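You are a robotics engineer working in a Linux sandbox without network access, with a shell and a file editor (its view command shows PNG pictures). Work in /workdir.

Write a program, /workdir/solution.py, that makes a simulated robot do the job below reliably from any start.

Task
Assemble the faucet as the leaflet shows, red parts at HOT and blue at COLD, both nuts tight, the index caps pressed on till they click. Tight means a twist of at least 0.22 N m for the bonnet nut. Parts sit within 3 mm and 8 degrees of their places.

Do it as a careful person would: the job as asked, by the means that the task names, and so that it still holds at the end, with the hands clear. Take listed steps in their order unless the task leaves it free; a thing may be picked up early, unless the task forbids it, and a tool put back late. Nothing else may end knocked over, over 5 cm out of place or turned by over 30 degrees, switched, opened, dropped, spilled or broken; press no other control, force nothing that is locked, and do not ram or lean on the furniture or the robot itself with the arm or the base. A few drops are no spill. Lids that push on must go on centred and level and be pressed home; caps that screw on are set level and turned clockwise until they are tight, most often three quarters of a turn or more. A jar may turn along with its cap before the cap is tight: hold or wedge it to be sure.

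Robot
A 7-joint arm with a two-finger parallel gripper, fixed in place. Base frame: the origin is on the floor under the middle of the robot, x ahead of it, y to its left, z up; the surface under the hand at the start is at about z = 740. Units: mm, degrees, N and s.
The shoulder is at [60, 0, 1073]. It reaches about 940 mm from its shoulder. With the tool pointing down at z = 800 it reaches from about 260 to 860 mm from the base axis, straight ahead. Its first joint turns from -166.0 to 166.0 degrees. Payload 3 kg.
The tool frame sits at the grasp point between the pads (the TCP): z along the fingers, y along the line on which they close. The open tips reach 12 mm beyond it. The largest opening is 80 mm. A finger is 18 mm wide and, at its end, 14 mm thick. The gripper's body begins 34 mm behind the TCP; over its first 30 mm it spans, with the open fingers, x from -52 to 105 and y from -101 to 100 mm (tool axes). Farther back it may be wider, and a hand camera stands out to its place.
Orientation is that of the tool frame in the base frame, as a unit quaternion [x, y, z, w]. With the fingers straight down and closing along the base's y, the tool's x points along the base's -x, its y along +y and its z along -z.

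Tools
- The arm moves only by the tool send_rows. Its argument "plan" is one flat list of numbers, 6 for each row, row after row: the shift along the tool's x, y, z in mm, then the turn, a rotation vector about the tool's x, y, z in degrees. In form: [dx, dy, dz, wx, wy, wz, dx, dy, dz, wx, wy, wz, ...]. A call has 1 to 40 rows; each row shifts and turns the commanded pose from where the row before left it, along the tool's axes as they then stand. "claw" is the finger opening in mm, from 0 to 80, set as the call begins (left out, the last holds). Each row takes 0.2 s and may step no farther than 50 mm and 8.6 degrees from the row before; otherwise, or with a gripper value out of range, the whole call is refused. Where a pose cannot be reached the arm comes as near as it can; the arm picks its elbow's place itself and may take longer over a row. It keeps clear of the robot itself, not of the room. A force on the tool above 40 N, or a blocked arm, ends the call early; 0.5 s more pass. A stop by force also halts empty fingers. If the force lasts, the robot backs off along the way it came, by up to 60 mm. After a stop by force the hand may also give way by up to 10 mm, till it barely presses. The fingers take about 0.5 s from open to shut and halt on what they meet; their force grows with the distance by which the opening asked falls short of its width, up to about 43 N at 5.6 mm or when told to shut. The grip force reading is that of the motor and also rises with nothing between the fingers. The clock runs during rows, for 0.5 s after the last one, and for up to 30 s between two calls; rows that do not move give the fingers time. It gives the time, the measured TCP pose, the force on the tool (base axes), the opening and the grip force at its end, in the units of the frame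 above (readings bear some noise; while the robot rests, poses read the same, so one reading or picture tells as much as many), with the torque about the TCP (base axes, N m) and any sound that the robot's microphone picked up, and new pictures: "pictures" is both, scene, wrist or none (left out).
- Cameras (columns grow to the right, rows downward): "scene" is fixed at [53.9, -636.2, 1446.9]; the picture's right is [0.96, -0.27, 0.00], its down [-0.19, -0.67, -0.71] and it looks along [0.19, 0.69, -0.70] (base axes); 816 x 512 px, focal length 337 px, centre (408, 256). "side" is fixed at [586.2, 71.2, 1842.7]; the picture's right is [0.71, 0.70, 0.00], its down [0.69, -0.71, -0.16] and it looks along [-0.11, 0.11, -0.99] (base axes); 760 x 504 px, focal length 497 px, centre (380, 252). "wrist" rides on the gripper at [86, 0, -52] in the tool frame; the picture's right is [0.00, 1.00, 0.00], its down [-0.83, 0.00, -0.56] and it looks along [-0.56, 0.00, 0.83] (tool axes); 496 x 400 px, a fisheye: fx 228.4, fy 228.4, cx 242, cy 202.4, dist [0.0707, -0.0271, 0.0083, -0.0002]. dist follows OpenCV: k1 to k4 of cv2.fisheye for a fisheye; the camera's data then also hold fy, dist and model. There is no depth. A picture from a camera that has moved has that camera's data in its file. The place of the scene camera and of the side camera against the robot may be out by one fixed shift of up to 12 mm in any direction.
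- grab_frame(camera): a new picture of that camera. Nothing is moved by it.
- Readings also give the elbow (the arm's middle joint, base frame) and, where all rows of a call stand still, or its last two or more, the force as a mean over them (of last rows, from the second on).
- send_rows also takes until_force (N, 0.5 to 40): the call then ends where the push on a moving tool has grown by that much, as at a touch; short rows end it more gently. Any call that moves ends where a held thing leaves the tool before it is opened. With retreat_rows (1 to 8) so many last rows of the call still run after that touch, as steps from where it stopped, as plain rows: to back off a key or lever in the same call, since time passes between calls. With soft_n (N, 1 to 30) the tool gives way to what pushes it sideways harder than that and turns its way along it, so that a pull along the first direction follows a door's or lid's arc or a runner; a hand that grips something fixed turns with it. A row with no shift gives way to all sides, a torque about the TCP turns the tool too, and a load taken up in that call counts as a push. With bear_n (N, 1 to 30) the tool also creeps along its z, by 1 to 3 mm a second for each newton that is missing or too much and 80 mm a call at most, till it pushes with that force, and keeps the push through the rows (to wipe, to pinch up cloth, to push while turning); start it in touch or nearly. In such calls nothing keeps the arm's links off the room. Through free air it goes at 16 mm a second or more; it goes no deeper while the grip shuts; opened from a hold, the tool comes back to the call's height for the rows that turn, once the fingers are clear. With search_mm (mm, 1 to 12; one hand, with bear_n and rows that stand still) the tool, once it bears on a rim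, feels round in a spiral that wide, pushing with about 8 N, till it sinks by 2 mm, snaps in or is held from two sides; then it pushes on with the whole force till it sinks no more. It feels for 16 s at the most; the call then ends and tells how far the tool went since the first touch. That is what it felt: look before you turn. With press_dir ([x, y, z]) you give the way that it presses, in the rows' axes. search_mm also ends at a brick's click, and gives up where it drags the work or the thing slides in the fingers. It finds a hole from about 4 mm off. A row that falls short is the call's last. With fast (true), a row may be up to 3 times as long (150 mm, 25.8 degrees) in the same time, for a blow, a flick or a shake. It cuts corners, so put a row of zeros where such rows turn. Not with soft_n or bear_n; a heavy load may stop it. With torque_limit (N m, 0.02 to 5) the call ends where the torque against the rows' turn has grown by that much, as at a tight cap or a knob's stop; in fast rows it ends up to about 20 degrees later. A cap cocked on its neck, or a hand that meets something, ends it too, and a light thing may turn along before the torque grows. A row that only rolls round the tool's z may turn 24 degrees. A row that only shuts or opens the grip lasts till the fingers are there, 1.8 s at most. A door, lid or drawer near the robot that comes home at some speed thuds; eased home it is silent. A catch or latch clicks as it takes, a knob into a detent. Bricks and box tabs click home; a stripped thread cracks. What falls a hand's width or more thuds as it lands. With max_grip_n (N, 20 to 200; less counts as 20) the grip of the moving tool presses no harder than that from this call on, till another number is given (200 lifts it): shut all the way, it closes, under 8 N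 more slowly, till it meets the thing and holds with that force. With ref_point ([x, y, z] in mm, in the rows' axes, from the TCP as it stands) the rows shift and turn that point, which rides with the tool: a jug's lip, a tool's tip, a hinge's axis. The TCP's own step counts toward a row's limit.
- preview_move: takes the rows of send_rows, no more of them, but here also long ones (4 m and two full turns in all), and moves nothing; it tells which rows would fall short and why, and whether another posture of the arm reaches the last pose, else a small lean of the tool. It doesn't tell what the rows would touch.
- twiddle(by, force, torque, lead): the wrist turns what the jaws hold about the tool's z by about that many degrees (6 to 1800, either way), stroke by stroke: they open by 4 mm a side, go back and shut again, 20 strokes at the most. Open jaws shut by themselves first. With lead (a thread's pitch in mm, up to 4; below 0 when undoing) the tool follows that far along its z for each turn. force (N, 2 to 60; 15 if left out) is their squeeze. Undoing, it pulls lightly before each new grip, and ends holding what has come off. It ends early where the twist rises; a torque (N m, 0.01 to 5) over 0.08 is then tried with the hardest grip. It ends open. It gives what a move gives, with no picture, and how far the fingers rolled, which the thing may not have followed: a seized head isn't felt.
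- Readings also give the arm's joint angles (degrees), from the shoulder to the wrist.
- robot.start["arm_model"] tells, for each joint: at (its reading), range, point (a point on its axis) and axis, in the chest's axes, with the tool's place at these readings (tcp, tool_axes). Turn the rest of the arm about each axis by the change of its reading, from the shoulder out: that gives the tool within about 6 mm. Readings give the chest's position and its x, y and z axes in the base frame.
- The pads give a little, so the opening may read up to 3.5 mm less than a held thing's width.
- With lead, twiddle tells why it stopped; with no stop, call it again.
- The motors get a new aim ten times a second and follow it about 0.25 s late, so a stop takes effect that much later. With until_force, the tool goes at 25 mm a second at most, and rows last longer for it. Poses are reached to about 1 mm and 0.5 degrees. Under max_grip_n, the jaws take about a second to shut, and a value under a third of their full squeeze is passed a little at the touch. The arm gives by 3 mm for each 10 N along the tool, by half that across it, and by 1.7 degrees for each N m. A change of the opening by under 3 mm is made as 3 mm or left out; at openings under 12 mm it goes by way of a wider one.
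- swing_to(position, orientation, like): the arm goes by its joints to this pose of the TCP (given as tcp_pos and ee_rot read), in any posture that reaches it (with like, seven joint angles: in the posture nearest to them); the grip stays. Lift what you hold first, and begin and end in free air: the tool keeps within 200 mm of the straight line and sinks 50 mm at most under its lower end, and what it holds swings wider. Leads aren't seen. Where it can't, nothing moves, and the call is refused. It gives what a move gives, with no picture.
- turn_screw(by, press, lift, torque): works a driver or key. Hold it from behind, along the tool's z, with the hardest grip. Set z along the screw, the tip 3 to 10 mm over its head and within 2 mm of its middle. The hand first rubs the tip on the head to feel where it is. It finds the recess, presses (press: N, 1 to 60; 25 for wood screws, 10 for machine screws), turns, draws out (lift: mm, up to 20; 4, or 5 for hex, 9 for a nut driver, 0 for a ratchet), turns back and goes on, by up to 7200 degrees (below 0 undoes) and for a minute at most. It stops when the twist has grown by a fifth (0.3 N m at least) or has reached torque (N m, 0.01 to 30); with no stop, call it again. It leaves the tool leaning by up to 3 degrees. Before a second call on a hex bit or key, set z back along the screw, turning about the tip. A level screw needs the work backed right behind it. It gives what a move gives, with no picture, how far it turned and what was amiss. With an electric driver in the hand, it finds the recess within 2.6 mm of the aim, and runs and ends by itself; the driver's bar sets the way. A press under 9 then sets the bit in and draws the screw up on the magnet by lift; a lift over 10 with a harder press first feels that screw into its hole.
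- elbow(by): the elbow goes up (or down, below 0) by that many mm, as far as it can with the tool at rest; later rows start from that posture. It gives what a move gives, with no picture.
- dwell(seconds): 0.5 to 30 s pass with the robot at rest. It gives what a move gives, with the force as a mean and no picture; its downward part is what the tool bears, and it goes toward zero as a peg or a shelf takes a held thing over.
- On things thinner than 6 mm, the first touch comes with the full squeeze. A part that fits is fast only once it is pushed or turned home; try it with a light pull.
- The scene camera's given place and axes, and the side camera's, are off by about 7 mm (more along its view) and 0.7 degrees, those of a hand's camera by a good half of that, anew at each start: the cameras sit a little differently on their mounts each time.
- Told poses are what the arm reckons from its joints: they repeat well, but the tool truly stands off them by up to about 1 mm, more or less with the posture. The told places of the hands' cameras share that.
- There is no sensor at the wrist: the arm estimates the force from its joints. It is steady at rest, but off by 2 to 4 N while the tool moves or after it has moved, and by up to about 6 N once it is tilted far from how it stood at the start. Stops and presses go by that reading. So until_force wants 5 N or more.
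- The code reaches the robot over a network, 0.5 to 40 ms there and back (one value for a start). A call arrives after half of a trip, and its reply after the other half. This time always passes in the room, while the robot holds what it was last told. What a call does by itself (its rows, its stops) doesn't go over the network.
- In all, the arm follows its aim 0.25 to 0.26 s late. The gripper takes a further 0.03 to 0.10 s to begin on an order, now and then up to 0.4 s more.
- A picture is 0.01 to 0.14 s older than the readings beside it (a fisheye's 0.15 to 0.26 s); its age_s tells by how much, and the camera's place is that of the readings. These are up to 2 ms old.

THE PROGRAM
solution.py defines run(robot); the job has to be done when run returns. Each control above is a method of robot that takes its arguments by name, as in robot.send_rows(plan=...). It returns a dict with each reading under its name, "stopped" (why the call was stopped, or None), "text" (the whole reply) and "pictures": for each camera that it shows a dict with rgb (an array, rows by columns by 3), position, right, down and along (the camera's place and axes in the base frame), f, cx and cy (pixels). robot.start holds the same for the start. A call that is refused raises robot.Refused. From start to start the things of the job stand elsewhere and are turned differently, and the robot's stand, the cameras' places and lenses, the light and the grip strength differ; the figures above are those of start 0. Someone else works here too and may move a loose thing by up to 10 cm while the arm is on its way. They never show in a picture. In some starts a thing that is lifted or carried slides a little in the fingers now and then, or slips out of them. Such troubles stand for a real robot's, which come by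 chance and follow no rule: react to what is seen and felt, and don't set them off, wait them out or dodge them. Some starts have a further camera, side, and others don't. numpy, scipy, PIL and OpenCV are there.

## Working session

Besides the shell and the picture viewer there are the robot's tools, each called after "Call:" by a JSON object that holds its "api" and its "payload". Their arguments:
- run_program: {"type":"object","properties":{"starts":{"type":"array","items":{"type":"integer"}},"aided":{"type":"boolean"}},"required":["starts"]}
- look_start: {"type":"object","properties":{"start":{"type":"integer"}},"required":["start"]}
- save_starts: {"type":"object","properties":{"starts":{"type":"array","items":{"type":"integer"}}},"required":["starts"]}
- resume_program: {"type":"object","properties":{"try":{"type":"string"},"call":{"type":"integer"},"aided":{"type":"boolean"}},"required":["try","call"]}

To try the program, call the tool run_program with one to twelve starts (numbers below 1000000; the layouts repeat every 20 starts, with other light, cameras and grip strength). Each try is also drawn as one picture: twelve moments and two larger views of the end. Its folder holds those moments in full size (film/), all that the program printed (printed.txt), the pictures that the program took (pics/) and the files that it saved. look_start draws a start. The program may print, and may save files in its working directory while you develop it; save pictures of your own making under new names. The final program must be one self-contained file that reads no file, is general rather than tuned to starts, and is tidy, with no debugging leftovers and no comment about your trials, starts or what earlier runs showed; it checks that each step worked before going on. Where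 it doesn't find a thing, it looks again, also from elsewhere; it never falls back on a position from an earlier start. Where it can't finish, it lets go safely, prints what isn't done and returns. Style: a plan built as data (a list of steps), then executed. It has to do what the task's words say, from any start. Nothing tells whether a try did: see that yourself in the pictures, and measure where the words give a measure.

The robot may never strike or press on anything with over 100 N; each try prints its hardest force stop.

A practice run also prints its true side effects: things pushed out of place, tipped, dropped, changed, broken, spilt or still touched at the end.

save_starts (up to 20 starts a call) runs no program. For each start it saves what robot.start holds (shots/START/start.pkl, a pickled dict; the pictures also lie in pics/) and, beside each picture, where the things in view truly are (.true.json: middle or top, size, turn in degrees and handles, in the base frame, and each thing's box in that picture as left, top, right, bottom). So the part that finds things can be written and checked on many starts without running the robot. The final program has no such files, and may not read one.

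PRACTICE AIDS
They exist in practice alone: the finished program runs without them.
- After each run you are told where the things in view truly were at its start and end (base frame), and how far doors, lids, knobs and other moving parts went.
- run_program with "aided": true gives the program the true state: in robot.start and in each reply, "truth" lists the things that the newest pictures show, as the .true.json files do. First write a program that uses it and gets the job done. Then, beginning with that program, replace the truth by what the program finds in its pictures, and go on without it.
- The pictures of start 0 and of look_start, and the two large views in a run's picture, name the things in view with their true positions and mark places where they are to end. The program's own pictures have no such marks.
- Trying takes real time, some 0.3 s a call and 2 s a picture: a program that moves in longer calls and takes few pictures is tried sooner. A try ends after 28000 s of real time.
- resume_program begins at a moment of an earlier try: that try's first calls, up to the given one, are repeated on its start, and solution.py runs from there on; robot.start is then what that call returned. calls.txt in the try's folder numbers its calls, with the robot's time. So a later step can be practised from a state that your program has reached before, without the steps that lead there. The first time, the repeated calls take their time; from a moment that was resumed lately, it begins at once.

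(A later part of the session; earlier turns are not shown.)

Call:
{"api": "run_program", "payload": {"starts": [10], "aided": true}}

```text
start 10: the program ran to its end; ended at 91 s after 89 calls; force stops 0; side effects: none; picture: runs/005_start10/film.png
truly, at the start (base frame, mm): red valve cartridge middle [473.0, 426.0, 772.0], turned 69.0 degrees; chrome collar middle [660.0, 302.0, 753.0], turned 103.0 degrees; acrylic knob middle [426.0, 70.0, 757.0], turned -27.0 degrees; blue valve cartridge middle [691.0, 160.0, 772.0], turned -9.0 degrees; chrome collar middle [443.0, 520.0, 753.0], turned 97.0 degrees; acrylic knob middle [662.0, -10.0, 757.0], turned -78.0 degrees; lift rod middle [617.0, -199.0, 790.0], turned -55.0 degrees; bonnet nut middle [688.0, 486.0, 750.0], turned 23.0 degrees; red index cap middle [487.0, -61.0, 747.0], turned -23.0 degrees; bonnet nut middle [631.0, 412.0, 750.0], turned -54.0 degrees; blue index cap middle [555.0, -59.0, 747.0], turned 163.0 degrees
truly, at the end (base frame, mm): red valve cartridge middle [473.0, 426.0, 772.0], turned 69.0 degrees; chrome collar middle [660.0, 302.0, 753.0], turned 103.0 degrees; acrylic knob middle [426.0, 70.0, 757.0], turned -27.0 degrees; blue valve cartridge middle [691.0, 160.0, 772.0], turned -9.0 degrees; chrome collar middle [443.0, 520.0, 753.0], turned 97.0 degrees; acrylic knob middle [662.0, -10.0, 757.0], turned -78.0 degrees; lift rod middle [617.0, -199.0, 790.0], turned -55.0 degrees; bonnet nut middle [688.0, 486.0, 750.0], turned 23.0 degrees; red index cap middle [487.0, -61.0, 747.0], turned -23.0 degrees; bonnet nut middle [631.0, 412.0, 750.0], turned -54.0 degrees; blue index cap middle [555.0, -59.0, 747.0], turned 163.0 degrees; leaflet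 middle [852.0, 86.0, 873.0], turned -81.0 degrees
0, 19.0, 64.0], 'yaw': -9.0, 'tilt': 0, 'foot_top_z': [740.0, 804.0]}, {'name': 'chrome collar', 'centre': [443.0, 520.0, 753.0], 'size': [49.0, 49.0, 26.0], 'yaw': 97.0, 'tilt': 0, 'foot_top_z': [740.0, 766.0]}, {'name': 'acrylic knob', 'centre': [662.0, -10.0, 757.0], 'size': [52.0, 49.0, 34.0], 'yaw': -78.0, 'tilt': 0, 'foot_top_z': [740.0, 774.0]}, {'name': 'lift rod', 'centre': [617.0, -199.0, 790.0], 'size': [14.0, 14.0, 91.0], 'yaw': -55.0, 'tilt': 2, 'foot_top_z': [745.0, 836.0]}, {'name': 'bonnet nut', 'centre': [688.0, 486.0, 750.0], 'size': [37.0, 37.0, 20.0], 'yaw': 23.0, 'tilt': 0, 'foot_top_z': [740.0, 760.0]}, {'name': 'red index cap', 'centre': [487.0, -61.0, 747.0], 'size': [20.0, 20.0, 15.0], 'yaw': -23.0, 'tilt': 0, 'foot_top_z': [740.0, 755.0]}, {'name': 'bonnet nut', 'centre': [631.0, 412.0, 750.0], 'size': [37.0, 37.0, 20.0], 'yaw': -54.0, 'tilt': 0, 'foot_top_z': [740.0, 760.0]}, {'name': 'blue index cap', 'centre': [555.0, -59.0, 747.0], 'size': [20.0, 20.0, 15.0], 'yaw': 163.0, 'tilt': 0, 'foot_top_z': [740.0, 755.0]}, {'name': 'leaflet', 'centre': [852.0, 86.0, 873.0], 'size': [420.0, 193.0, 265.0], 'yaw': -81.0, 'tilt': 0, 'foot_top_z': [740.0, 1005.0]}], 'pictures': {}}
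time_s: 90.1
tcp_pos: [450.0, 201.6, 950.5]
ee_rot: [0.951, 0.31, 0.001, 0.002]
ft_force: [-0.3, -1.4, 0.6]
wrist_torque: [0.15, 0.01, 0.07]
opening: 80.0
grasp_force: 0.1
joint angles: [-65.6, -98.7, 75.8, 139.8, 84.6, 105.6, 118.9]
elbow: [1.9, 319.9, 1044.9]
out of reach, approached as far as the arm can: row 8 (row 8: joint 2, 7 at its end (1 is at the shoulder); short by 0.0 mm and 16.0 degrees)
joints allow a turn about the tool's z of: [0.0, -330.0]
chest position: [-0.0, -0.1, 1073.1]
chest axes: [[1.0, 0.0, 0.0], [0.0, 1.0, 0.0], [0.0, 0.0, 1.0]] None dict_keys(['stopped', 'text', 'time_s', 'tcp_pos', 'ee_rot', 'ft_force', 'wrist_torque', 'opening', 'grasp_force', 'joint angles', 'elbow', 'out of reach, approached as far as the arm can', "joints allow a turn about the tool's z of", 'chest position', 'chest axes', 'truth', 'pictures'])
time_s: 90.8
tcp_pos: [450.2, 201.8, 950.4]
ee_rot: [0.882, 0.471, 0.0, -0.001]
ft_force: [-1.5, 0.0, -0.9]
wrist_torque: [0.14, -0.03, 0.01]
opening: 80.0
grasp_force: 0.1
joint angles: [-63.2, -87.8, 78.0, 140.0, 79.4, 96.1, 99.8]
elbow: [-10.0, 318.0, 1101.9]
joints allow a turn about the tool's z of: [20.0, -350.0]
chest position: [-0.0, -0.1, 1073.1]
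chest axes: [[1.0, 0.0, 0.0], [0.0, 1.0, 0.0], [0.0, 0.0, 1.0]] None
```

```bash
cd /workdir; D=runs/005_start10; cut -c1-600 $D/printed.txt | head -30; python3 - <<'E'
import pickle,cv2,numpy as np
D='runs/005_start10/'
L=[]
for n,v in [('cap','top'),('cart','top'),('collar','top'),('nut','top'),('cap','side'),('cart','side'),('collar','side'),('nut','side'),('rod','top'),('rod','side'),('rod','side2'),('cart','side2')]:
    d=pickle.load(open(D+f'{n}_{v}.pkl','rb')); print(n,v,d['tcp'],d['q'])
    im=d['pic']['rgb'][...,::-1]
    c=im[0:160,162:322] if v=='top' else im[170:330,162:322] if v=='side' else im[110:270,162:322]
    L.append(cv2.resize(c[::-1,::-1],None,fx=2.5,fy=2.5,interpolation=cv2.INTER_CUBIC))
cv2.imwrite('dev/v.png',np.vstack([np.hstack(L[i:i+4]) for i in (0,4,8)]))
E
```

```text
{'stopped': None, 'text': 'would fall short: row 1 (row 1: joint 2, 7 at its end (1 is at the shoulder); short by 1.0 mm and 56.0 degrees; another posture of the arm reaches the last pose)', 'would fall short': 'row 1 (row 1: joint 2, 7 at its end (1 is at the shoulder); short by 1.0 mm and 56.0 degrees; another posture of the arm reaches the last pose)', 'truth': [{'name': 'red valve cartridge', 'centre': [473.0, 426.0, 772.0], 'size': [19.0, 19.0, 64.0], 'yaw': 69.0, 'tilt': 0, 'foot_top_z': [740.0, 804.0]}, {'name': 'chrome collar', 'centre': [660.0, 302.0, 753.0], 'size': [49.0, 49.0, 26.0
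{'stopped': None, 'text': 'would fall short: row 1 (row 1: the arm is stretched; short by 313.0 mm and 0.0 degrees; no clear posture reaches the last pose from here)', 'would fall short': 'row 1 (row 1: the arm is stretched; short by 313.0 mm and 0.0 degrees; no clear posture reaches the last pose from here)', 'truth': [{'name': 'red valve cartridge', 'centre': [473.0, 426.0, 772.0], 'size': [19.0, 19.0, 64.0], 'yaw': 69.0, 'tilt': 0, 'foot_top_z': [740.0, 804.0]}, {'name': 'chrome collar', 'centre': [660.0, 302.0, 753.0], 'size': [49.0, 49.0, 26.0], 'yaw': 103.0, 'tilt': 0, 'foot_top_z': [740
time_s: 90.1
tcp_pos: [450.0, 201.6, 950.5]
ee_rot: [0.951, 0.31, 0.001, 0.002]
ft_force: [-0.3, -1.4, 0.6]
wrist_torque: [0.15, 0.01, 0.07]
opening: 80.0
grasp_force: 0.1
joint angles: [-65.6, -98.7, 75.8, 139.8, 84.6, 105.6, 118.9]
elbow: [1.9, 319.9, 1044.9]
out of reach, approached as far as the arm can: row 8 (row 8: joint 2, 7 at its end (1 is at the shoulder); short by 0.0 mm and 16.0 degrees)
joints allow a turn about the tool's z of: [0.0, -330.0]
chest position: [-0.0, -0.1, 1073.1]
chest axes: [[1.0, 0.0, 0.0], [0.0, 1.0, 0.0], [0.0, 0.0, 1.0]] None dict_keys(['stopped', 'text', 'time_s', 'tcp_pos', 'ee_rot', 'ft_force', 'wrist_torque', 'opening', 'grasp_force', 'joint angles', 'elbow', 'out of reach, approached as far as the arm can', "joints allow a turn about the tool's z of", 'chest position', 'chest axes', 'truth', 'pictures'])
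time_s: 90.8
tcp_pos: [450.2, 201.8, 950.4]
ee_rot: [0.882, 0.471, 0.0, -0.001]
ft_force: [-1.5, 0.0, -0.9]
wrist_torque: [0.14, -0.03, 0.01]
opening: 80.0
grasp_force: 0.1
joint angles: [-63.2, -87.8, 78.0, 140.0, 79.4, 96.1, 99.8]
elbow: [-10.0, 318.0, 1101.9]
joints allow a turn about the tool's z of: [20.0, -350.0]
chest position: [-0.0, -0.1, 1073.1]
chest axes: [[1.0, 0.0, 0.0], [0.0, 1.0, 0.0], [0.0, 0.0, 1.0]] None
cap top [574.0, -60.3, 850.0] [-0.001, 1.0, 0.0, 0.0]
cart top [559.4, 426.6, 819.9] [0.0, 1.0, 0.0, 0.0]
collar top [529.5, 520.6, 784.7] [-0.001, 1.0, 0.0, 0.0]
nut top [717.0, 412.4, 785.2] [-0.001, 1.0, 0.0, 0.0]
cap side [488.3, -60.2, 770.0] [0.0, 1.0, 0.0, 0.0]
cart side [472.8, 426.5, 779.2] [0.0, 1.0, 0.0, 0.0]
collar side [442.9, 520.3, 756.1] [0.0, 1.0, 0.0, 0.0]
nut side [631.4, 412.4, 756.3] [0.0, 1.0, 0.0, 0.0]
rod top [703.4, -197.5, 851.7] [0.0, 1.0, 0.0, 0.0]
rod side [617.3, -197.9, 810.7] [-0.001, 1.0, 0.0, 0.0]
rod side2 [652.0, -197.5, 826.1] [-0.001, 1.0, 0.0, 0.0]
cart side2 [508.1, 426.9, 794.2] [-0.001, 1.0, 0.0, 0.0]
```

View /workdir/dev/v.png

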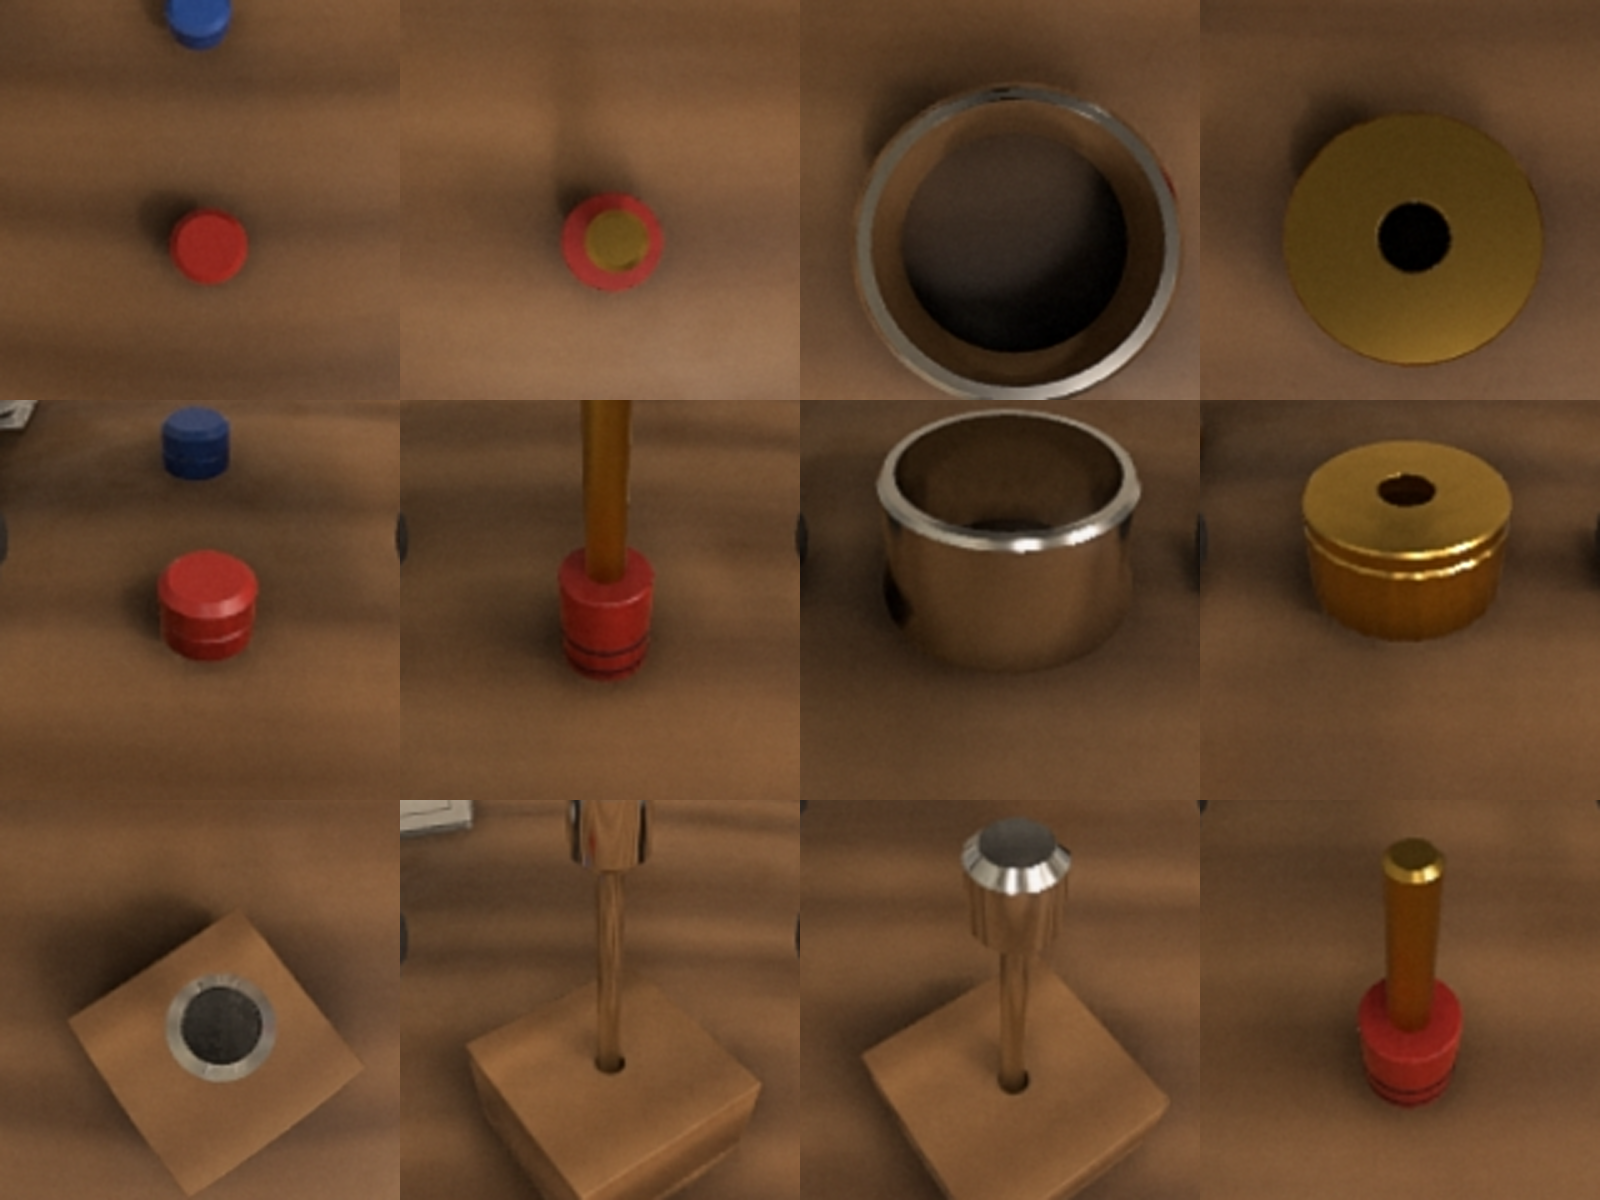

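```bash
cd /workdir; python3 - <<'E'
import pickle,cv2,numpy as np
D='runs/005_start10/'
L=[]
for k in (0,4,8,2,6,5):
    d=pickle.load(open(D+f'body{k}.pkl','rb')); print(k,d['tcp'],d['q'])
    im=d['pic']['rgb'][...,::-1]
    c=im[0:240,100:380]
    L.append(cv2.resize(c[::-1,::-1],None,fx=2,fy=2,interpolation=cv2.INTER_CUBIC))
a=np.vstack([np.hstack(L[i:i+3]) for i in (0,3)])
cv2.imwrite('dev/v.png',a)
s=cv2.imread(D+'hand_scene.png'); t=cv2.imread(D+'hand_side.png')
cv2.imwrite('dev/v2.png',np.hstack([s[:504],t]))
E
```

```text
0 [645.0, 13.9, 870.2] [0.499, 0.867, -0.001, 0.002]
4 [674.9, 116.3, 870.2] [0.0, 1.0, -0.001, -0.002]
8 [645.0, 219.6, 870.2] [-0.501, 0.865, -0.002, 0.001]
2 [645.1, 115.6, 870.8] [0.499, 0.867, -0.001, 0.002]
6 [645.1, 117.5, 870.2] [-0.501, 0.865, -0.001, 0.001]
5 [675.1, 167.5, 870.8] [0.0, 1.0, -0.001, -0.001]
```

View /workdir/dev/v.png

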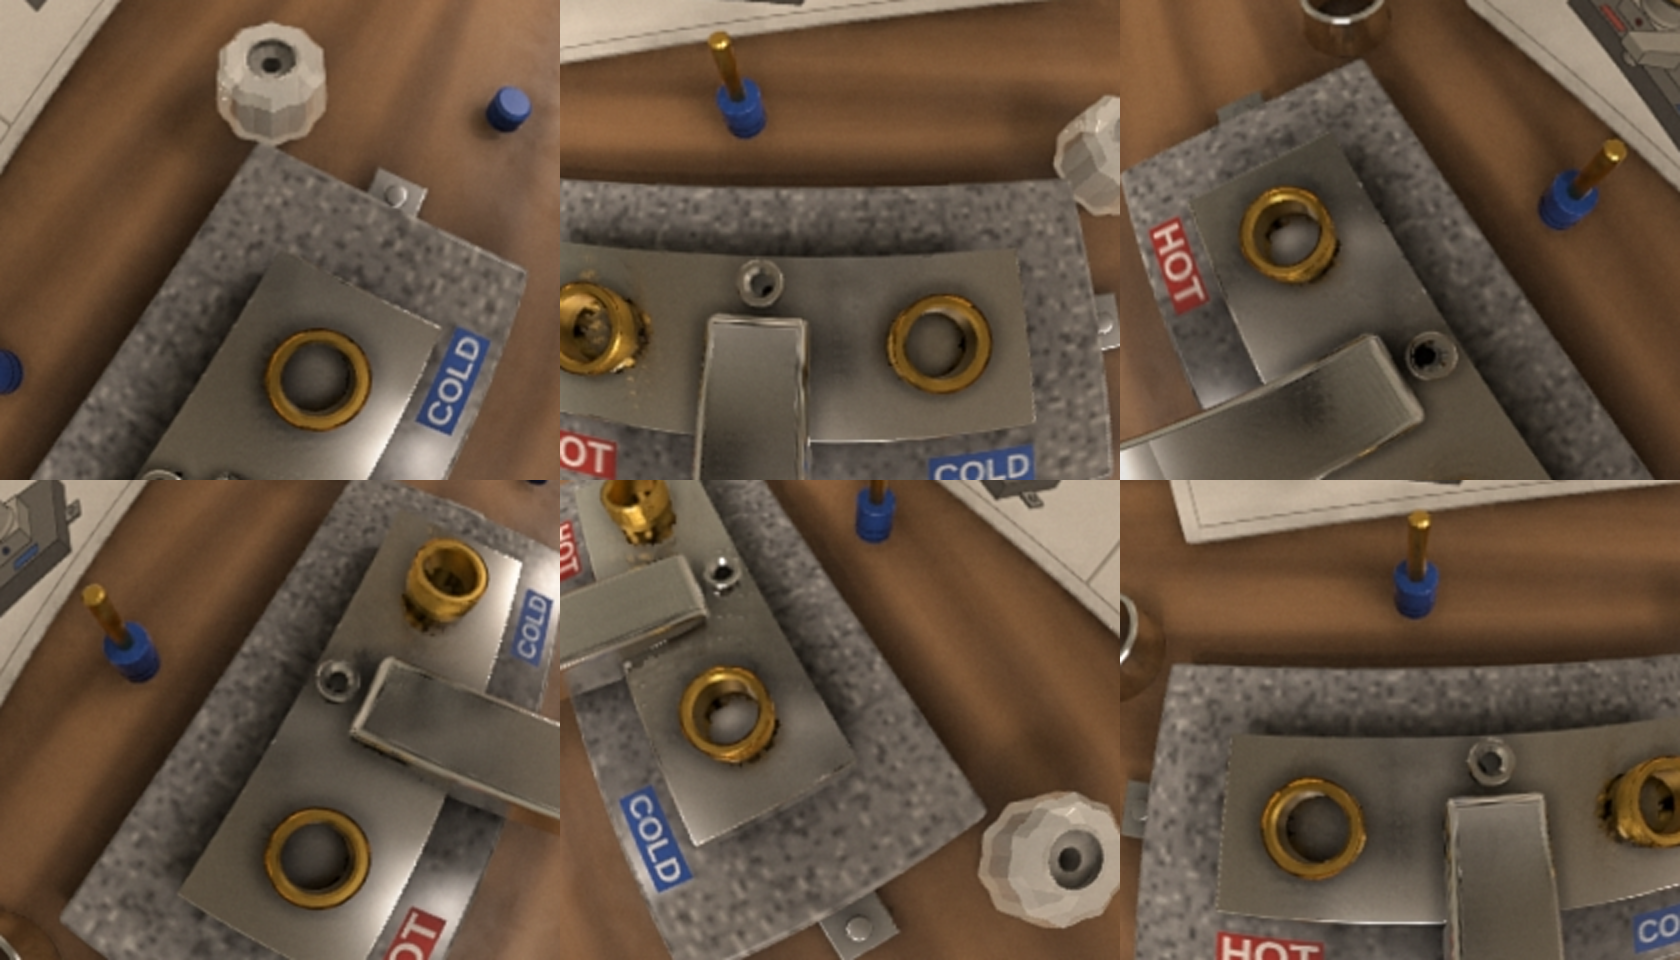

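View /workdir/dev/v2.png

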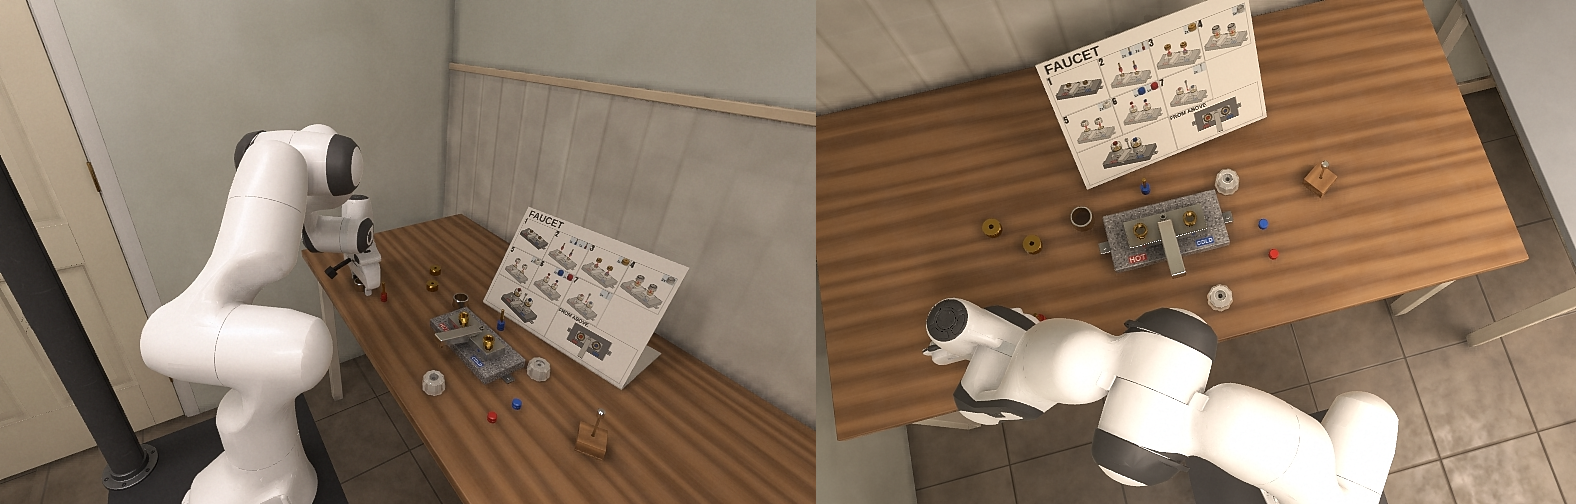

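```bash
cd /workdir; cat > dev/vis.py <<'E'
import numpy as np, cv2, pickle, json
from scipy.spatial.transform import Rotation as Rot
from scipy.optimize import least_squares
class Cam:
    def __init__(s,pic,fix=np.zeros(6)):
        s.pic=pic; s.rgb=pic['rgb']; s.k=np.array(pic.get('dist',[0]*4)); s.f=pic['f']; s.c=np.array([pic['cx'],pic['cy']]); s.fish='dist' in pic
        R=np.array([pic['right'],pic['down'],pic['along']],float).T
        u,_,v=np.linalg.svd(R); s.R0=u@v; s.p0=np.array(pic['position'],float); s.set(fix)
    def set(s,fix):
        s.p=s.p0+s.R0@fix[:3]; s.R=s.R0@Rot.from_rotvec(np.radians(fix[3:6])).as_matrix(); return s
    def proj(s,P):
        q=(np.asarray(P,float)-s.p)@s.R
        if not s.fish: return s.c+s.f*q[...,:2]/q[...,2:]
        r=np.hypot(q[...,0],q[...,1])+1e-9; t=np.arctan2(r,q[...,2]); t2=t*t
        td=t*(1+t2*(s.k[0]+t2*(s.k[1]+t2*(s.k[2]+t2*s.k[3]))))
        return s.c+s.f*q[...,:2]*(td/r)[...,None]
    def ray(s,uv):
        d=(np.asarray(uv,float)-s.c)/s.f; td=np.hypot(d[...,0],d[...,1])+1e-9; t=td.copy()
        for _ in range(12):
            t2=t*t; t=td/(1+t2*(s.k[0]+t2*(s.k[1]+t2*(s.k[2]+t2*s.k[3]))))
        return np.concatenate([d*(np.sin(t)/td)[...,None],np.cos(t)[...,None]],-1)@s.R.T
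    def at(s,uv,z):
        r=s.ray(uv); return s.p+r*((z-s.p[2])/r[...,2])[...,None]
    def ortho(s,c,z,half,res,yaw=0,img=None):
        "picture of the plane z: up = +x(yaw), left = +y"
        hx,hy=(half,half) if np.isscalar(half) else half
        a=np.arange(hx,-hx-1e-6,-res); b=np.arange(hy,-hy-1e-6,-res)
        A,B=np.meshgrid(a,b,indexing='ij'); cs,sn=np.cos(np.radians(yaw)),np.sin(np.radians(yaw))
        P=np.stack([c[0]+A*cs-B*sn,c[1]+A*sn+B*cs,np.full_like(A,z)],-1)
        uv=s.proj(P).astype(np.float32)
        return cv2.remap(s.rgb if img is None else img,uv[...,0],uv[...,1],cv2.INTER_CUBIC),P
def load(f,fix=np.zeros(6)):
    d=pickle.load(open(f,'rb')); c=Cam(d['pic'],fix); c.d=d; return c
def tri(cams,uvs):
    A=np.zeros((3,3));b=np.zeros(3)
    for c,uv in zip(cams,uvs):
        r=c.ray(np.array(uv,float)); M=np.eye(3)-np.outer(r,r); A+=M; b+=M@c.p
    return np.linalg.solve(A,b)
E
cat > dev/ba.py <<'E'
import sys; sys.path.insert(0,'dev')
from vis import *
D='runs/005_start10/'
cams=[load(D+f'body{k}.pkl') for k in range(9)]
sift=cv2.SIFT_create(contrastThreshold=0.01)
F=[]
for c in cams:
    m=np.zeros(c.rgb.shape[:2],np.uint8); cv2.circle(m,(242,202),255,255,-1); m[250:]=0
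    o,P=c.ortho((620,115),760,(170,200),0.6); mo,_=c.ortho((620,115),760,(170,200),0.6,img=m)
    kp,de=sift.detectAndCompute(cv2.cvtColor(o,cv2.COLOR_RGB2GRAY),(mo>250).astype(np.uint8))
    pt=np.array([k.pt for k in kp]); W=np.c_[620+170-pt[:,1]*.6,115+200-pt[:,0]*.6,np.full(len(pt),760)]
    F.append((c.proj(W),de,W))
M=[]
for i in range(9):
  for j in range(i):
    for a,b in cv2.BFMatcher().knnMatch(F[i][1],F[j][1],k=2):
        if a.distance<.7*b.distance and np.linalg.norm(F[i][2][a.queryIdx]-F[j][2][a.trainIdx])<30:
            M.append((i,j,*F[i][0][a.queryIdx],*F[j][0][a.trainIdx]))
M=np.array(M); print(len(M))
I,J=M[:,0].astype(int),M[:,1].astype(int)
def geo(x):
    for c in cams:
        c.set(x[:6]); 
        if len(x)>6: c.c=np.array([242,202.4])+x[6:8]; 
    a=np.zeros((len(M),3));b=a.copy();pa=a.copy();pb=a.copy()
    for k,c in enumerate(cams):
        a[I==k]=c.ray(M[I==k,2:4]); pa[I==k]=c.p; b[J==k]=c.ray(M[J==k,4:6]); pb[J==k]=c.p
    n=np.cross(a,b); nn=np.linalg.norm(n,axis=1)
    t=np.einsum('ij,ij->i',np.cross(pb-pa,b),n)/nn**2
    return np.einsum('ij,ij->i',pb-pa,n)/nn,pa+a*t[:,None]
r=least_squares(lambda x:np.r_[geo(x)[0],x[:3]*.05],np.zeros(6),loss='cauchy',f_scale=.3)
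e,P=geo(r.x); print(r.x.round(2),np.median(abs(e)))
ok=abs(e)<.5
h,b=np.histogram(P[ok,2],np.arange(730,830,1)); print([(int(x),int(y)) for x,y in zip(b,h) if y>8])
C=np.array([[0,1,0],[-.827,0,-.562],[-.562,0,.827]]).T
print('tool frame',C@r.x[:3])
np.save('dev/fix10.npy',r.x)
E
python3 dev/ba.py
```

```text
7826
[ 1.31 -7.73 12.04 -0.22 -0.06  0.54] 0.16583799675106747
[(730, 11), (731, 17), (732, 24), (733, 17), (734, 24), (735, 41), (736, 48), (737, 38), (738, 126), (739, 264), (740, 617), (741, 1942), (742, 2213), (743, 594), (744, 222), (745, 81), (746, 85), (747, 45), (748, 39), (749, 47), (750, 33), (751, 22), (752, 26), (753, 24), (754, 17), (755, 12), (756, 24), (757, 24), (758, 12), (759, 16), (760, 16), (761, 9), (762, 17), (764, 10), (767, 10)]
tool frame [-0.37133721  1.3139467  14.30378995]
```

```bash
cd /workdir; cat > dev/meas.py <<'E'
import sys; sys.path.insert(0,'dev')
from vis import *
D='runs/005_start10/'
x=np.load('dev/fix10.npy'); C=np.array([[0,1,0],[-.827,0,-.562],[-.562,0,.827]]).T
def uv(px,py,v0): return (162+159-((px%400)+.5)/2.5+.5, v0+159-((py%400)+.5)/2.5+.5)
x[:3]-=C.T@np.array([0,0,14.3])
for n,a,b in [('nut',(1414,237),(1406,490)),('cap',(210,245),(209,577))]:
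    print(n,tri([load(D+n+'_top.pkl',x),load(D+n+'_side.pkl',x)],[uv(*a,0),uv(*b,170)]))
print('rod',tri([load(D+'rod_top.pkl',x),load(D+'rod_side2.pkl',x)],[uv(221,1026,0),uv(1016,843,110)]))
print('cart',tri([load(D+'cart_top.pkl',x),load(D+'cart_side2.pkl',x)],[uv(617,240,0),uv(1414,854,110)]))
np.save('dev/fix10b.npy',x)
E
python3 dev/meas.py
```

```text
nut [632.12273886 412.05113207 751.3032108 ]
cap [487.97371567 -61.31739688 745.47093424]
rod [ 619.82302404 -198.66209989  826.83854451]
cart [474.16127557 425.97934865 794.77193697]
```

```bash
cd /workdir; cat > dev/meas2.py <<'E'
import sys; sys.path.insert(0,'dev')
from vis import *
D='runs/005_start10/'
x=np.load('dev/fix10b.npy'); C=np.array([[0,1,0],[-.827,0,-.562],[-.562,0,.827]]).T
x[:3]-=C.T@np.array([0,0,9.2]); np.save('dev/fix10c.npy',x)
ks=(0,4,8,2,6,5); cams=[load(D+f'body{k}.pkl',x) for k in ks]
def T(pts):
    cs=[cams[int(py//480)*3+int(px//560)] for px,py in pts]
    uvs=[(100+279-((px%560)+.5)/2+.5,239-((py%480)+.5)/2+.5) for px,py in pts]
    P=tri(cs,uvs); return P.round(1),np.round([np.linalg.norm(c.proj(P)-u) for c,u in zip(cs,uvs)],1)
print('cold',T([(318,379),(940,344),(447,573),(727,714)]))
print('hot',T([(1288,234),(318,859),(1313,829)]))
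print('boss',T([(760,283),(1431,355),(337,681),(722,574),(1491,762)]))
print('spout rear hot',T([(709,315),(1377,335),(350,735),(1449,796)]))
print('spout rear cold',T([(807,318),(1424,415),(387,658),(1545,795)]))
print('deck cold front',T([(439,327),(1034,421),(521,564),(699,845)]))
print('deck cold rear',T([(281,253),(1016,249),(853,762)]))
print('deck hot front',T([(1192,198),(1217,910)]))
print('slab',T([(1362,60),(1174,664)]),T([(527,270),(1110,460)]),T([(262,143),(985,810)]))
o=[c.ortho((612,140),765,(130,150),.4)[0] for c in [load(f'runs/005_start10/body{k}.pkl',x) for k in (3,5)]]
cv2.imwrite('dev/v.png',np.hstack(o)[...,::-1])
E
python3 dev/meas2.py
```

```text
cold (array([591. ,  89. , 797.8]), array([0.5, 0.8, 0.9, 0.8]))
hot (array([590.5, 191.6, 795.3]), array([0.7, 0.6, 0.8]))
boss (array([609.9, 140.2, 789.7]), array([0.5, 0.1, 0.1, 0.4, 0.1]))
spout rear hot (array([599.4, 153.9, 792.3]), array([1. , 1.9, 2. , 1.2]))
spout rear cold (array([599. , 126.1, 792.8]), array([1.3, 1.3, 0.7, 1.7]))
deck cold front (array([563.5,  59.4, 786. ]), array([0.1, 0.4, 0.9, 0.8]))
deck cold rear (array([617.8,  60. , 787.2]), array([1.6, 1.4, 1.5]))
deck hot front (array([562.8, 223.9, 780.9]), array([1.1, 1.3]))
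slab (array([652. , 262.2, 758.1]), array([0.4, 0.4])) (array([541.6,  29.5, 780. ]), array([3.5, 3.5])) (array([648.3,  22.3, 766.3]), array([0.5, 0.6]))
```

View /workdir/dev/v.png

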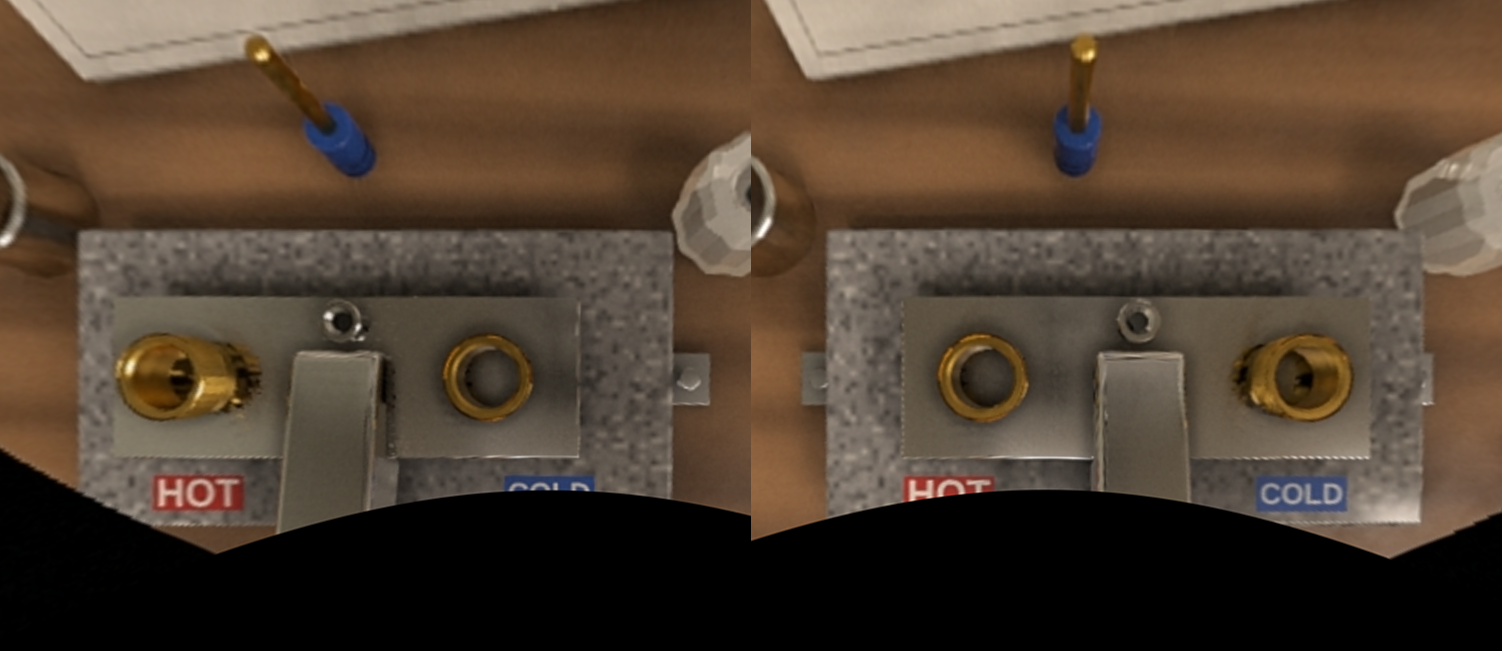

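```bash
cd /workdir; cat > dev/lib.py <<'E'
import numpy as np, cv2, pickle
from scipy.spatial.transform import Rotation as Rot
np.set_printoptions(suppress=True,precision=2,linewidth=200)
def Rdown(yaw):
    "tool pointing down; yaw 0: tool x = -base x"
    return Rot.from_euler('z',yaw,degrees=True).as_matrix()@np.diag([-1.,1,-1])
STD=('time_s','tcp_pos','ee_rot','ft_force','wrist_torque','opening','grasp_force','joint angles','elbow','joints allow','chest','mean force')
class Arm:
    def __init__(s,robot):
        s.r=robot; s.took(robot.start)
    def took(s,r,show=None):
        s.last=r; s.p=np.array(r['tcp_pos'],float); s.R=Rot.from_quat(r['ee_rot']).as_matrix()
        ex=[l for l in r['text'].split('\n') if not l.startswith(STD)]
        if show or ex: print(show or '',r['time_s'],s.p,'F',r.get('mean force',r['ft_force']),'T',r['wrist_torque'],'o',r['opening'],r['grasp_force'],'yaw %.1f'%s.yaw,' | '.join(ex))
        return r
    @property
    def yaw(s): return np.degrees(np.arctan2(-s.R[1,0],-s.R[0,0]))
    def rows(s,p,R,step=45,astep=8):
        p=np.array(p,float)
        rv=Rot.from_matrix(s.R.T@R).as_rotvec()
        n=int(max(1,np.ceil(np.linalg.norm(p-s.p)/step),np.ceil(np.degrees(np.linalg.norm(rv))/astep)))
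        out=[];Rc=s.R.copy()
        for i in range(n):
            out.append(list(Rc.T@(p-s.p)/n)+list(np.degrees(rv)/n))
            Rc=Rc@Rot.from_rotvec(rv/n).as_matrix()
        return out
    def send(s,rows,show=None,**kw):
        return s.took(s.r.send_rows(plan=[float(x) for r in rows for x in r],**kw),show)
    def go(s,p,yaw=None,step=45,astep=8,still=0,show=None,**kw):
        R=Rdown(s.yaw if yaw is None else yaw) if np.ndim(yaw)==0 else yaw
        return s.send(s.rows(p,R,step,astep)+[[0]*6]*still,show,**kw)
    def fine(s,p,yaw,show=False):
        s.go(p,yaw)
        for i in range(4):
            e=np.array(p)-s.p
            if show: print('   err',e,np.degrees(Rot.from_matrix(s.R.T@Rdown(yaw)).as_rotvec()))
            if np.abs(e).max()<0.16: break
            s.go(p,yaw)
    def grip(s,w,show=None,**kw): return s.send([[0]*6]*3,show,claw=w,**kw)
    def snap(s,name,cam='wrist'):
        r=s.r.grab_frame(camera=cam)
        pic=r['pictures'][cam]
        pickle.dump(dict(pic=pic,tcp=s.last['tcp_pos'],q=s.last['ee_rot'],opening=s.last['opening'],truth=r.get('truth')),open(name+'.pkl','wb'))
        cv2.imwrite(name+'.png',pic['rgb'][...,::-1])
        s.truth=r.get('truth')
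        return pic
    def tell(s,name):
        for t in s.truth or []:
            if name in t['name']: print('   TRUE',t)
E
cat > dev/e3.py <<'E'
def run(robot):
    a=Arm(robot)
    for name,(x,y),yaw,(tx,ty) in (('red',(473,426),30,(590.7,191)),('blue',(691,160),0,(591,89.2))):
        a.go([a.p[0],a.p[1],900]); a.go([x,y,900],yaw,claw=40)
        a.fine([x,y,830],yaw,True)
        a.go([x,y,800],yaw,step=15,show='down')
        a.grip(0,'grip'); a.snap(name+'_grip'); a.tell(name+' valve')
        a.go([x,y,880],yaw,show='lift'); a.snap(name+'_lift'); a.tell(name+' valve')
        a.go([tx,ty,880],0); a.fine([tx,ty,865],0,True); a.snap(name+'_over'); a.tell(name+' valve')
        a.go([tx,ty,820],0,step=4,until_force=8,show='ins'); a.snap(name+'_in'); a.tell(name+' valve')
        a.send([[0]*6]*3,'rest')
        a.grip(40,'open'); a.go([tx,ty,880],0); a.snap(name+'_done'); a.tell(name+' valve')
E
cat dev/lib.py dev/e3.py > solution.py
```

```text
(no output)
```

Call:
{"api": "run_program", "payload": {"starts": [10], "aided": true}}

```text
start 10: the program ran to its end; ended at 38 s after 48 calls; force stops 0; side effects: none; picture: runs/006_start10/film.png
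truly, at the start (base frame, mm): red valve cartridge middle [473.0, 426.0, 772.0], turned 69.0 degrees; chrome collar middle [660.0, 302.0, 753.0], turned 103.0 degrees; acrylic knob middle [426.0, 70.0, 757.0], turned -27.0 degrees; blue valve cartridge middle [691.0, 160.0, 772.0], turned -9.0 degrees; chrome collar middle [443.0, 520.0, 753.0], turned 97.0 degrees; acrylic knob middle [662.0, -10.0, 757.0], turned -78.0 degrees; lift rod middle [617.0, -199.0, 790.0], turned -55.0 degrees; bonnet nut middle [688.0, 486.0, 750.0], turned 23.0 degrees; red index cap middle [487.0, -61.0, 747.0], turned -23.0 degrees; bonnet nut middle [631.0, 412.0, 750.0], turned -54.0 degrees; blue index cap middle [555.0, -59.0, 747.0], turned 163.0 degrees
truly, at the end (base frame, mm): red valve cartridge middle [590.0, 191.0, 819.0], turned 40.0 degrees; chrome collar middle [660.0, 302.0, 753.0], turned 103.0 degrees; acrylic knob middle [426.0, 70.0, 757.0], turned -27.0 degrees; blue valve cartridge middle [590.0, 89.0, 819.0], turned -9.0 degrees; chrome collar middle [443.0, 520.0, 753.0], turned 97.0 degrees; acrylic knob middle [662.0, -10.0, 757.0], turned -78.0 degrees; lift rod middle [617.0, -199.0, 790.0], turned -55.0 degrees; bonnet nut middle [688.0, 486.0, 750.0], turned 23.0 degrees; red index cap middle [487.0, -61.0, 747.0], turned -23.0 degrees; bonnet nut middle [631.0, 412.0, 750.0], turned -54.0 degrees; blue index cap middle [555.0, -59.0, 747.0], turned 163.0 degrees; leaflet middle [852.0, 86.0, 873.0], turned -81.0 degrees; rod block middle [615.0, -199.0, 755.0], turned -55.0 degrees
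 F [1.4, -1.2, 1.8] T [-0.04, 0.25, -0.07] o 7.2 27.6 yaw -0.0 stopped in row 7: the force on the tool changed by as much as was asked; the commanded pose now lies on the row's line, as far along as the tool got
   TRUE {'name': 'red valve cartridge', 'centre': [590.0, 191.0, 819.0], 'size': [19.0, 19.0, 64.0], 'yaw': 40.0, 'tilt': 1, 'foot_top_z': [787.0, 851.0]}
rest 18.5 [590.8 191.3 846.7] F [1.67, -1.14, 0.93] T [-0.02, 0.24, -0.05] o 7.2 27.8 yaw -0.0 
open 19.8 [590.8 191.3 846.7] F [1.65, -1.02, 0.72] T [-0.02, 0.24, -0.05] o 40.1 0.1 yaw -0.0 
   TRUE {'name': 'red valve cartridge', 'centre': [590.0, 191.0, 819.0], 'size': [19.0, 19.0, 64.0], 'yaw': 40.0, 'tilt': 0, 'foot_top_z': [787.0, 851.0]}
   err [-0.4  0.  -0.9] [ 0.11  0.46 -0.11]
   err [0.  0.2 1. ] [ 0.23 -0.11  0.  ]
   err [ 0.1  0.1 -0.1] [-0.11 -0.34 -0.11]
down 25.9 [690.9 159.9 799.4] F [-1.2, 0.3, 0.1] T [0.0, -0.03, 0.12] o 40.1 0.0 yaw -0.1 
grip 27.3 [690.8 159.7 800.4] F [-0.84, 0.44, 0.03] T [0.04, -0.1, 0.08] o 7.2 27.8 yaw -0.1 
   TRUE {'name': 'blue valve cartridge', 'centre': [691.0, 160.0, 772.0], 'size': [19.0, 19.0, 64.0], 'yaw': -10.0, 'tilt': 0, 'foot_top_z': [740.0, 804.0]}
lift 28.2 [690.3 160.5 879.5] F [0.1, -0.4, -0.2] T [0.07, -0.04, -0.1] o 7.2 27.8 yaw 0.5 
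   TRUE {'name': 'blue valve cartridge', 'centre': [691.0, 160.0, 851.0], 'size': [19.0, 19.0, 64.0], 'yaw': -10.0, 'tilt': 1, 'foot_top_z': [819.0, 883.0]}
   err [-0.1  0.1 -0.4] [0.11 0.11 0.  ]
   err [-0.2  0.  -0.1] [0.11 0.11 0.  ]
   err [-0.2 -0.1  0. ] [-0.34 -0.11  0.  ]
   err [-0.2  0.1 -0.1] [0.11 0.23 0.  ]
   TRUE {'name': 'blue valve cartridge', 'centre': [591.0, 89.0, 837.0], 'size': [19.0, 19.0, 64.0], 'yaw': -10.0, 'tilt': 0, 'foot_top_z': [805.0, 869.0]}
ins 34.3 [591.2  89.1 859.9] F [-0.3, 0.0, -0.6] T [0.01, 0.1, -0.05] o 7.2 28.4 yaw -0.0 stopped in row 4: the force on the tool changed by as much as was asked; the commanded pose now lies on the row's line, as far along as the tool got
   TRUE {'name': 'blue valve cartridge', 'centre': [591.0, 89.0, 831.0], 'size': [19.0, 19.0, 64.0], 'yaw': -11.0, 'tilt': 1, 'foot_top_z': [799.0, 863.0]}
rest 35.5 [591.1  89.2 859.6] F [-0.35, -0.01, -0.86] T [0.07, 0.11, -0.07] o 7.2 28.0 yaw -0.0 
open 36.8 [591.2  89.2 859.7] F [-0.35, -0.07, -0.6] T [0.14, 0.02, -0.12] o 40.1 0.2 yaw -0.0 
   TRUE {'name': 'blue valve cartridge', 'centre': [590.0, 89.0, 819.0], 'size': [19.0, 19.0, 64.0], 'yaw': -9.0, 'tilt': 0, 'foot_top_z': [787.0, 851.0]}
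```

```bash
cd /workdir; D=runs/006_start10; head -22 $D/printed.txt | cut -c1-200; cat > dev/crop.py <<'E'
import sys,cv2,numpy as np
# crop.py cols scale u0 u1 v0 v1 files...
cols,sc=int(sys.argv[1]),float(sys.argv[2]); u0,u1,v0,v1=map(int,sys.argv[3:7]); ims=[]
for f in sys.argv[7:]:
    im=cv2.imread(f)[v0:v1,u0:u1][::-1,::-1]
    im=cv2.resize(im,None,fx=sc,fy=sc,interpolation=cv2.INTER_CUBIC)
    cv2.putText(im,f.split('/')[-1][:-4],(3,14),0,0.5,(0,255,255),1); ims.append(im)
while len(ims)%cols: ims.append(np.zeros_like(ims[0]))
cv2.imwrite('dev/v.png',np.vstack([np.hstack(ims[i:i+cols]) for i in range(0,len(ims),cols)]))
E
python3 dev/crop.py 5 2 172 312 130 350 $D/red_{grip,lift,over,in,done}.png $D/blue_{grip,lift,over,in,done}.png
```

```text
   err [-0.2  0.5 -0.2] [-0.03  0.11  0.13]
   err [-0.2  0.4 -0.3] [-0.03  0.11  0.13]
   err [-0.2 -0.4  0.5] [ 0.09 -0.33 -0.34]
   err [ 0.9 -0.1  0. ] [-0.36  0.02  0.27]
down 7.8 [472.9 426.8 800.2] F [0.6, -0.2, 0.7] T [-0.05, 0.3, 0.03] o 40.0 0.0 yaw 29.8 
grip 9.1 [473.1 426.6 800. ] F [0.5, -0.32, 0.52] T [0.08, 0.16, 0.05] o 7.2 28.2 yaw 30.1 
   TRUE {'name': 'red valve cartridge', 'centre': [473.0, 426.0, 772.0], 'size': [19.0, 19.0, 64.0], 'yaw': 70.0, 'tilt': 0, 'foot_top_z': [740.0, 804.0]}
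lift 10.0 [472.9 426.2 880. ] F [-0.7, -0.2, -0.8] T [0.17, 0.05, -0.17] o 7.2 28.0 yaw 30.1 
   TRUE {'name': 'red valve cartridge', 'centre': [472.0, 426.0, 852.0], 'size': [19.0, 19.0, 64.0], 'yaw': 70.0, 'tilt': 0, 'foot_top_z': [820.0, 885.0]}
   err [ 0.8 -0.4 -0.8] [-0.11 -0.11  0.  ]
   err [ 0.2 -0.7  0.9] [-0.11 -0.11  0.  ]
   err [-0.1  0.8  0.2] [-0.11 -0.11  0.  ]
   err [ 0.  -0.3 -0.1] [0.34 0.11 0.  ]
   TRUE {'name': 'red valve cartridge', 'centre': [590.0, 192.0, 837.0], 'size': [19.0, 19.0, 64.0], 'yaw': 40.0, 'tilt': 0, 'foot_top_z': [805.0, 869.0]}
ins 17.3 [590.7 191.2 846.7] F [1.4, -1.2, 1.8] T [-0.04, 0.25, -0.07] o 7.2 27.6 yaw -0.0 stopped in row 7: the force on the tool changed by as much as was asked; the commanded pose now lies on the r
   TRUE {'name': 'red valve cartridge', 'centre': [590.0, 191.0, 819.0], 'size': [19.0, 19.0, 64.0], 'yaw': 40.0, 'tilt': 1, 'foot_top_z': [787.0, 851.0]}
rest 18.5 [590.8 191.3 846.7] F [1.67, -1.14, 0.93] T [-0.02, 0.24, -0.05] o 7.2 27.8 yaw -0.0 
open 19.8 [590.8 191.3 846.7] F [1.65, -1.02, 0.72] T [-0.02, 0.24, -0.05] o 40.1 0.1 yaw -0.0 
   TRUE {'name': 'red valve cartridge', 'centre': [590.0, 191.0, 819.0], 'size': [19.0, 19.0, 64.0], 'yaw': 40.0, 'tilt': 0, 'foot_top_z': [787.0, 851.0]}
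   err [-0.4  0.  -0.9] [ 0.11  0.46 -0.11]
   err [0.  0.2 1. ] [ 0.23 -0.11  0.  ]
   err [ 0.1  0.1 -0.1] [-0.11 -0.34 -0.11]
```

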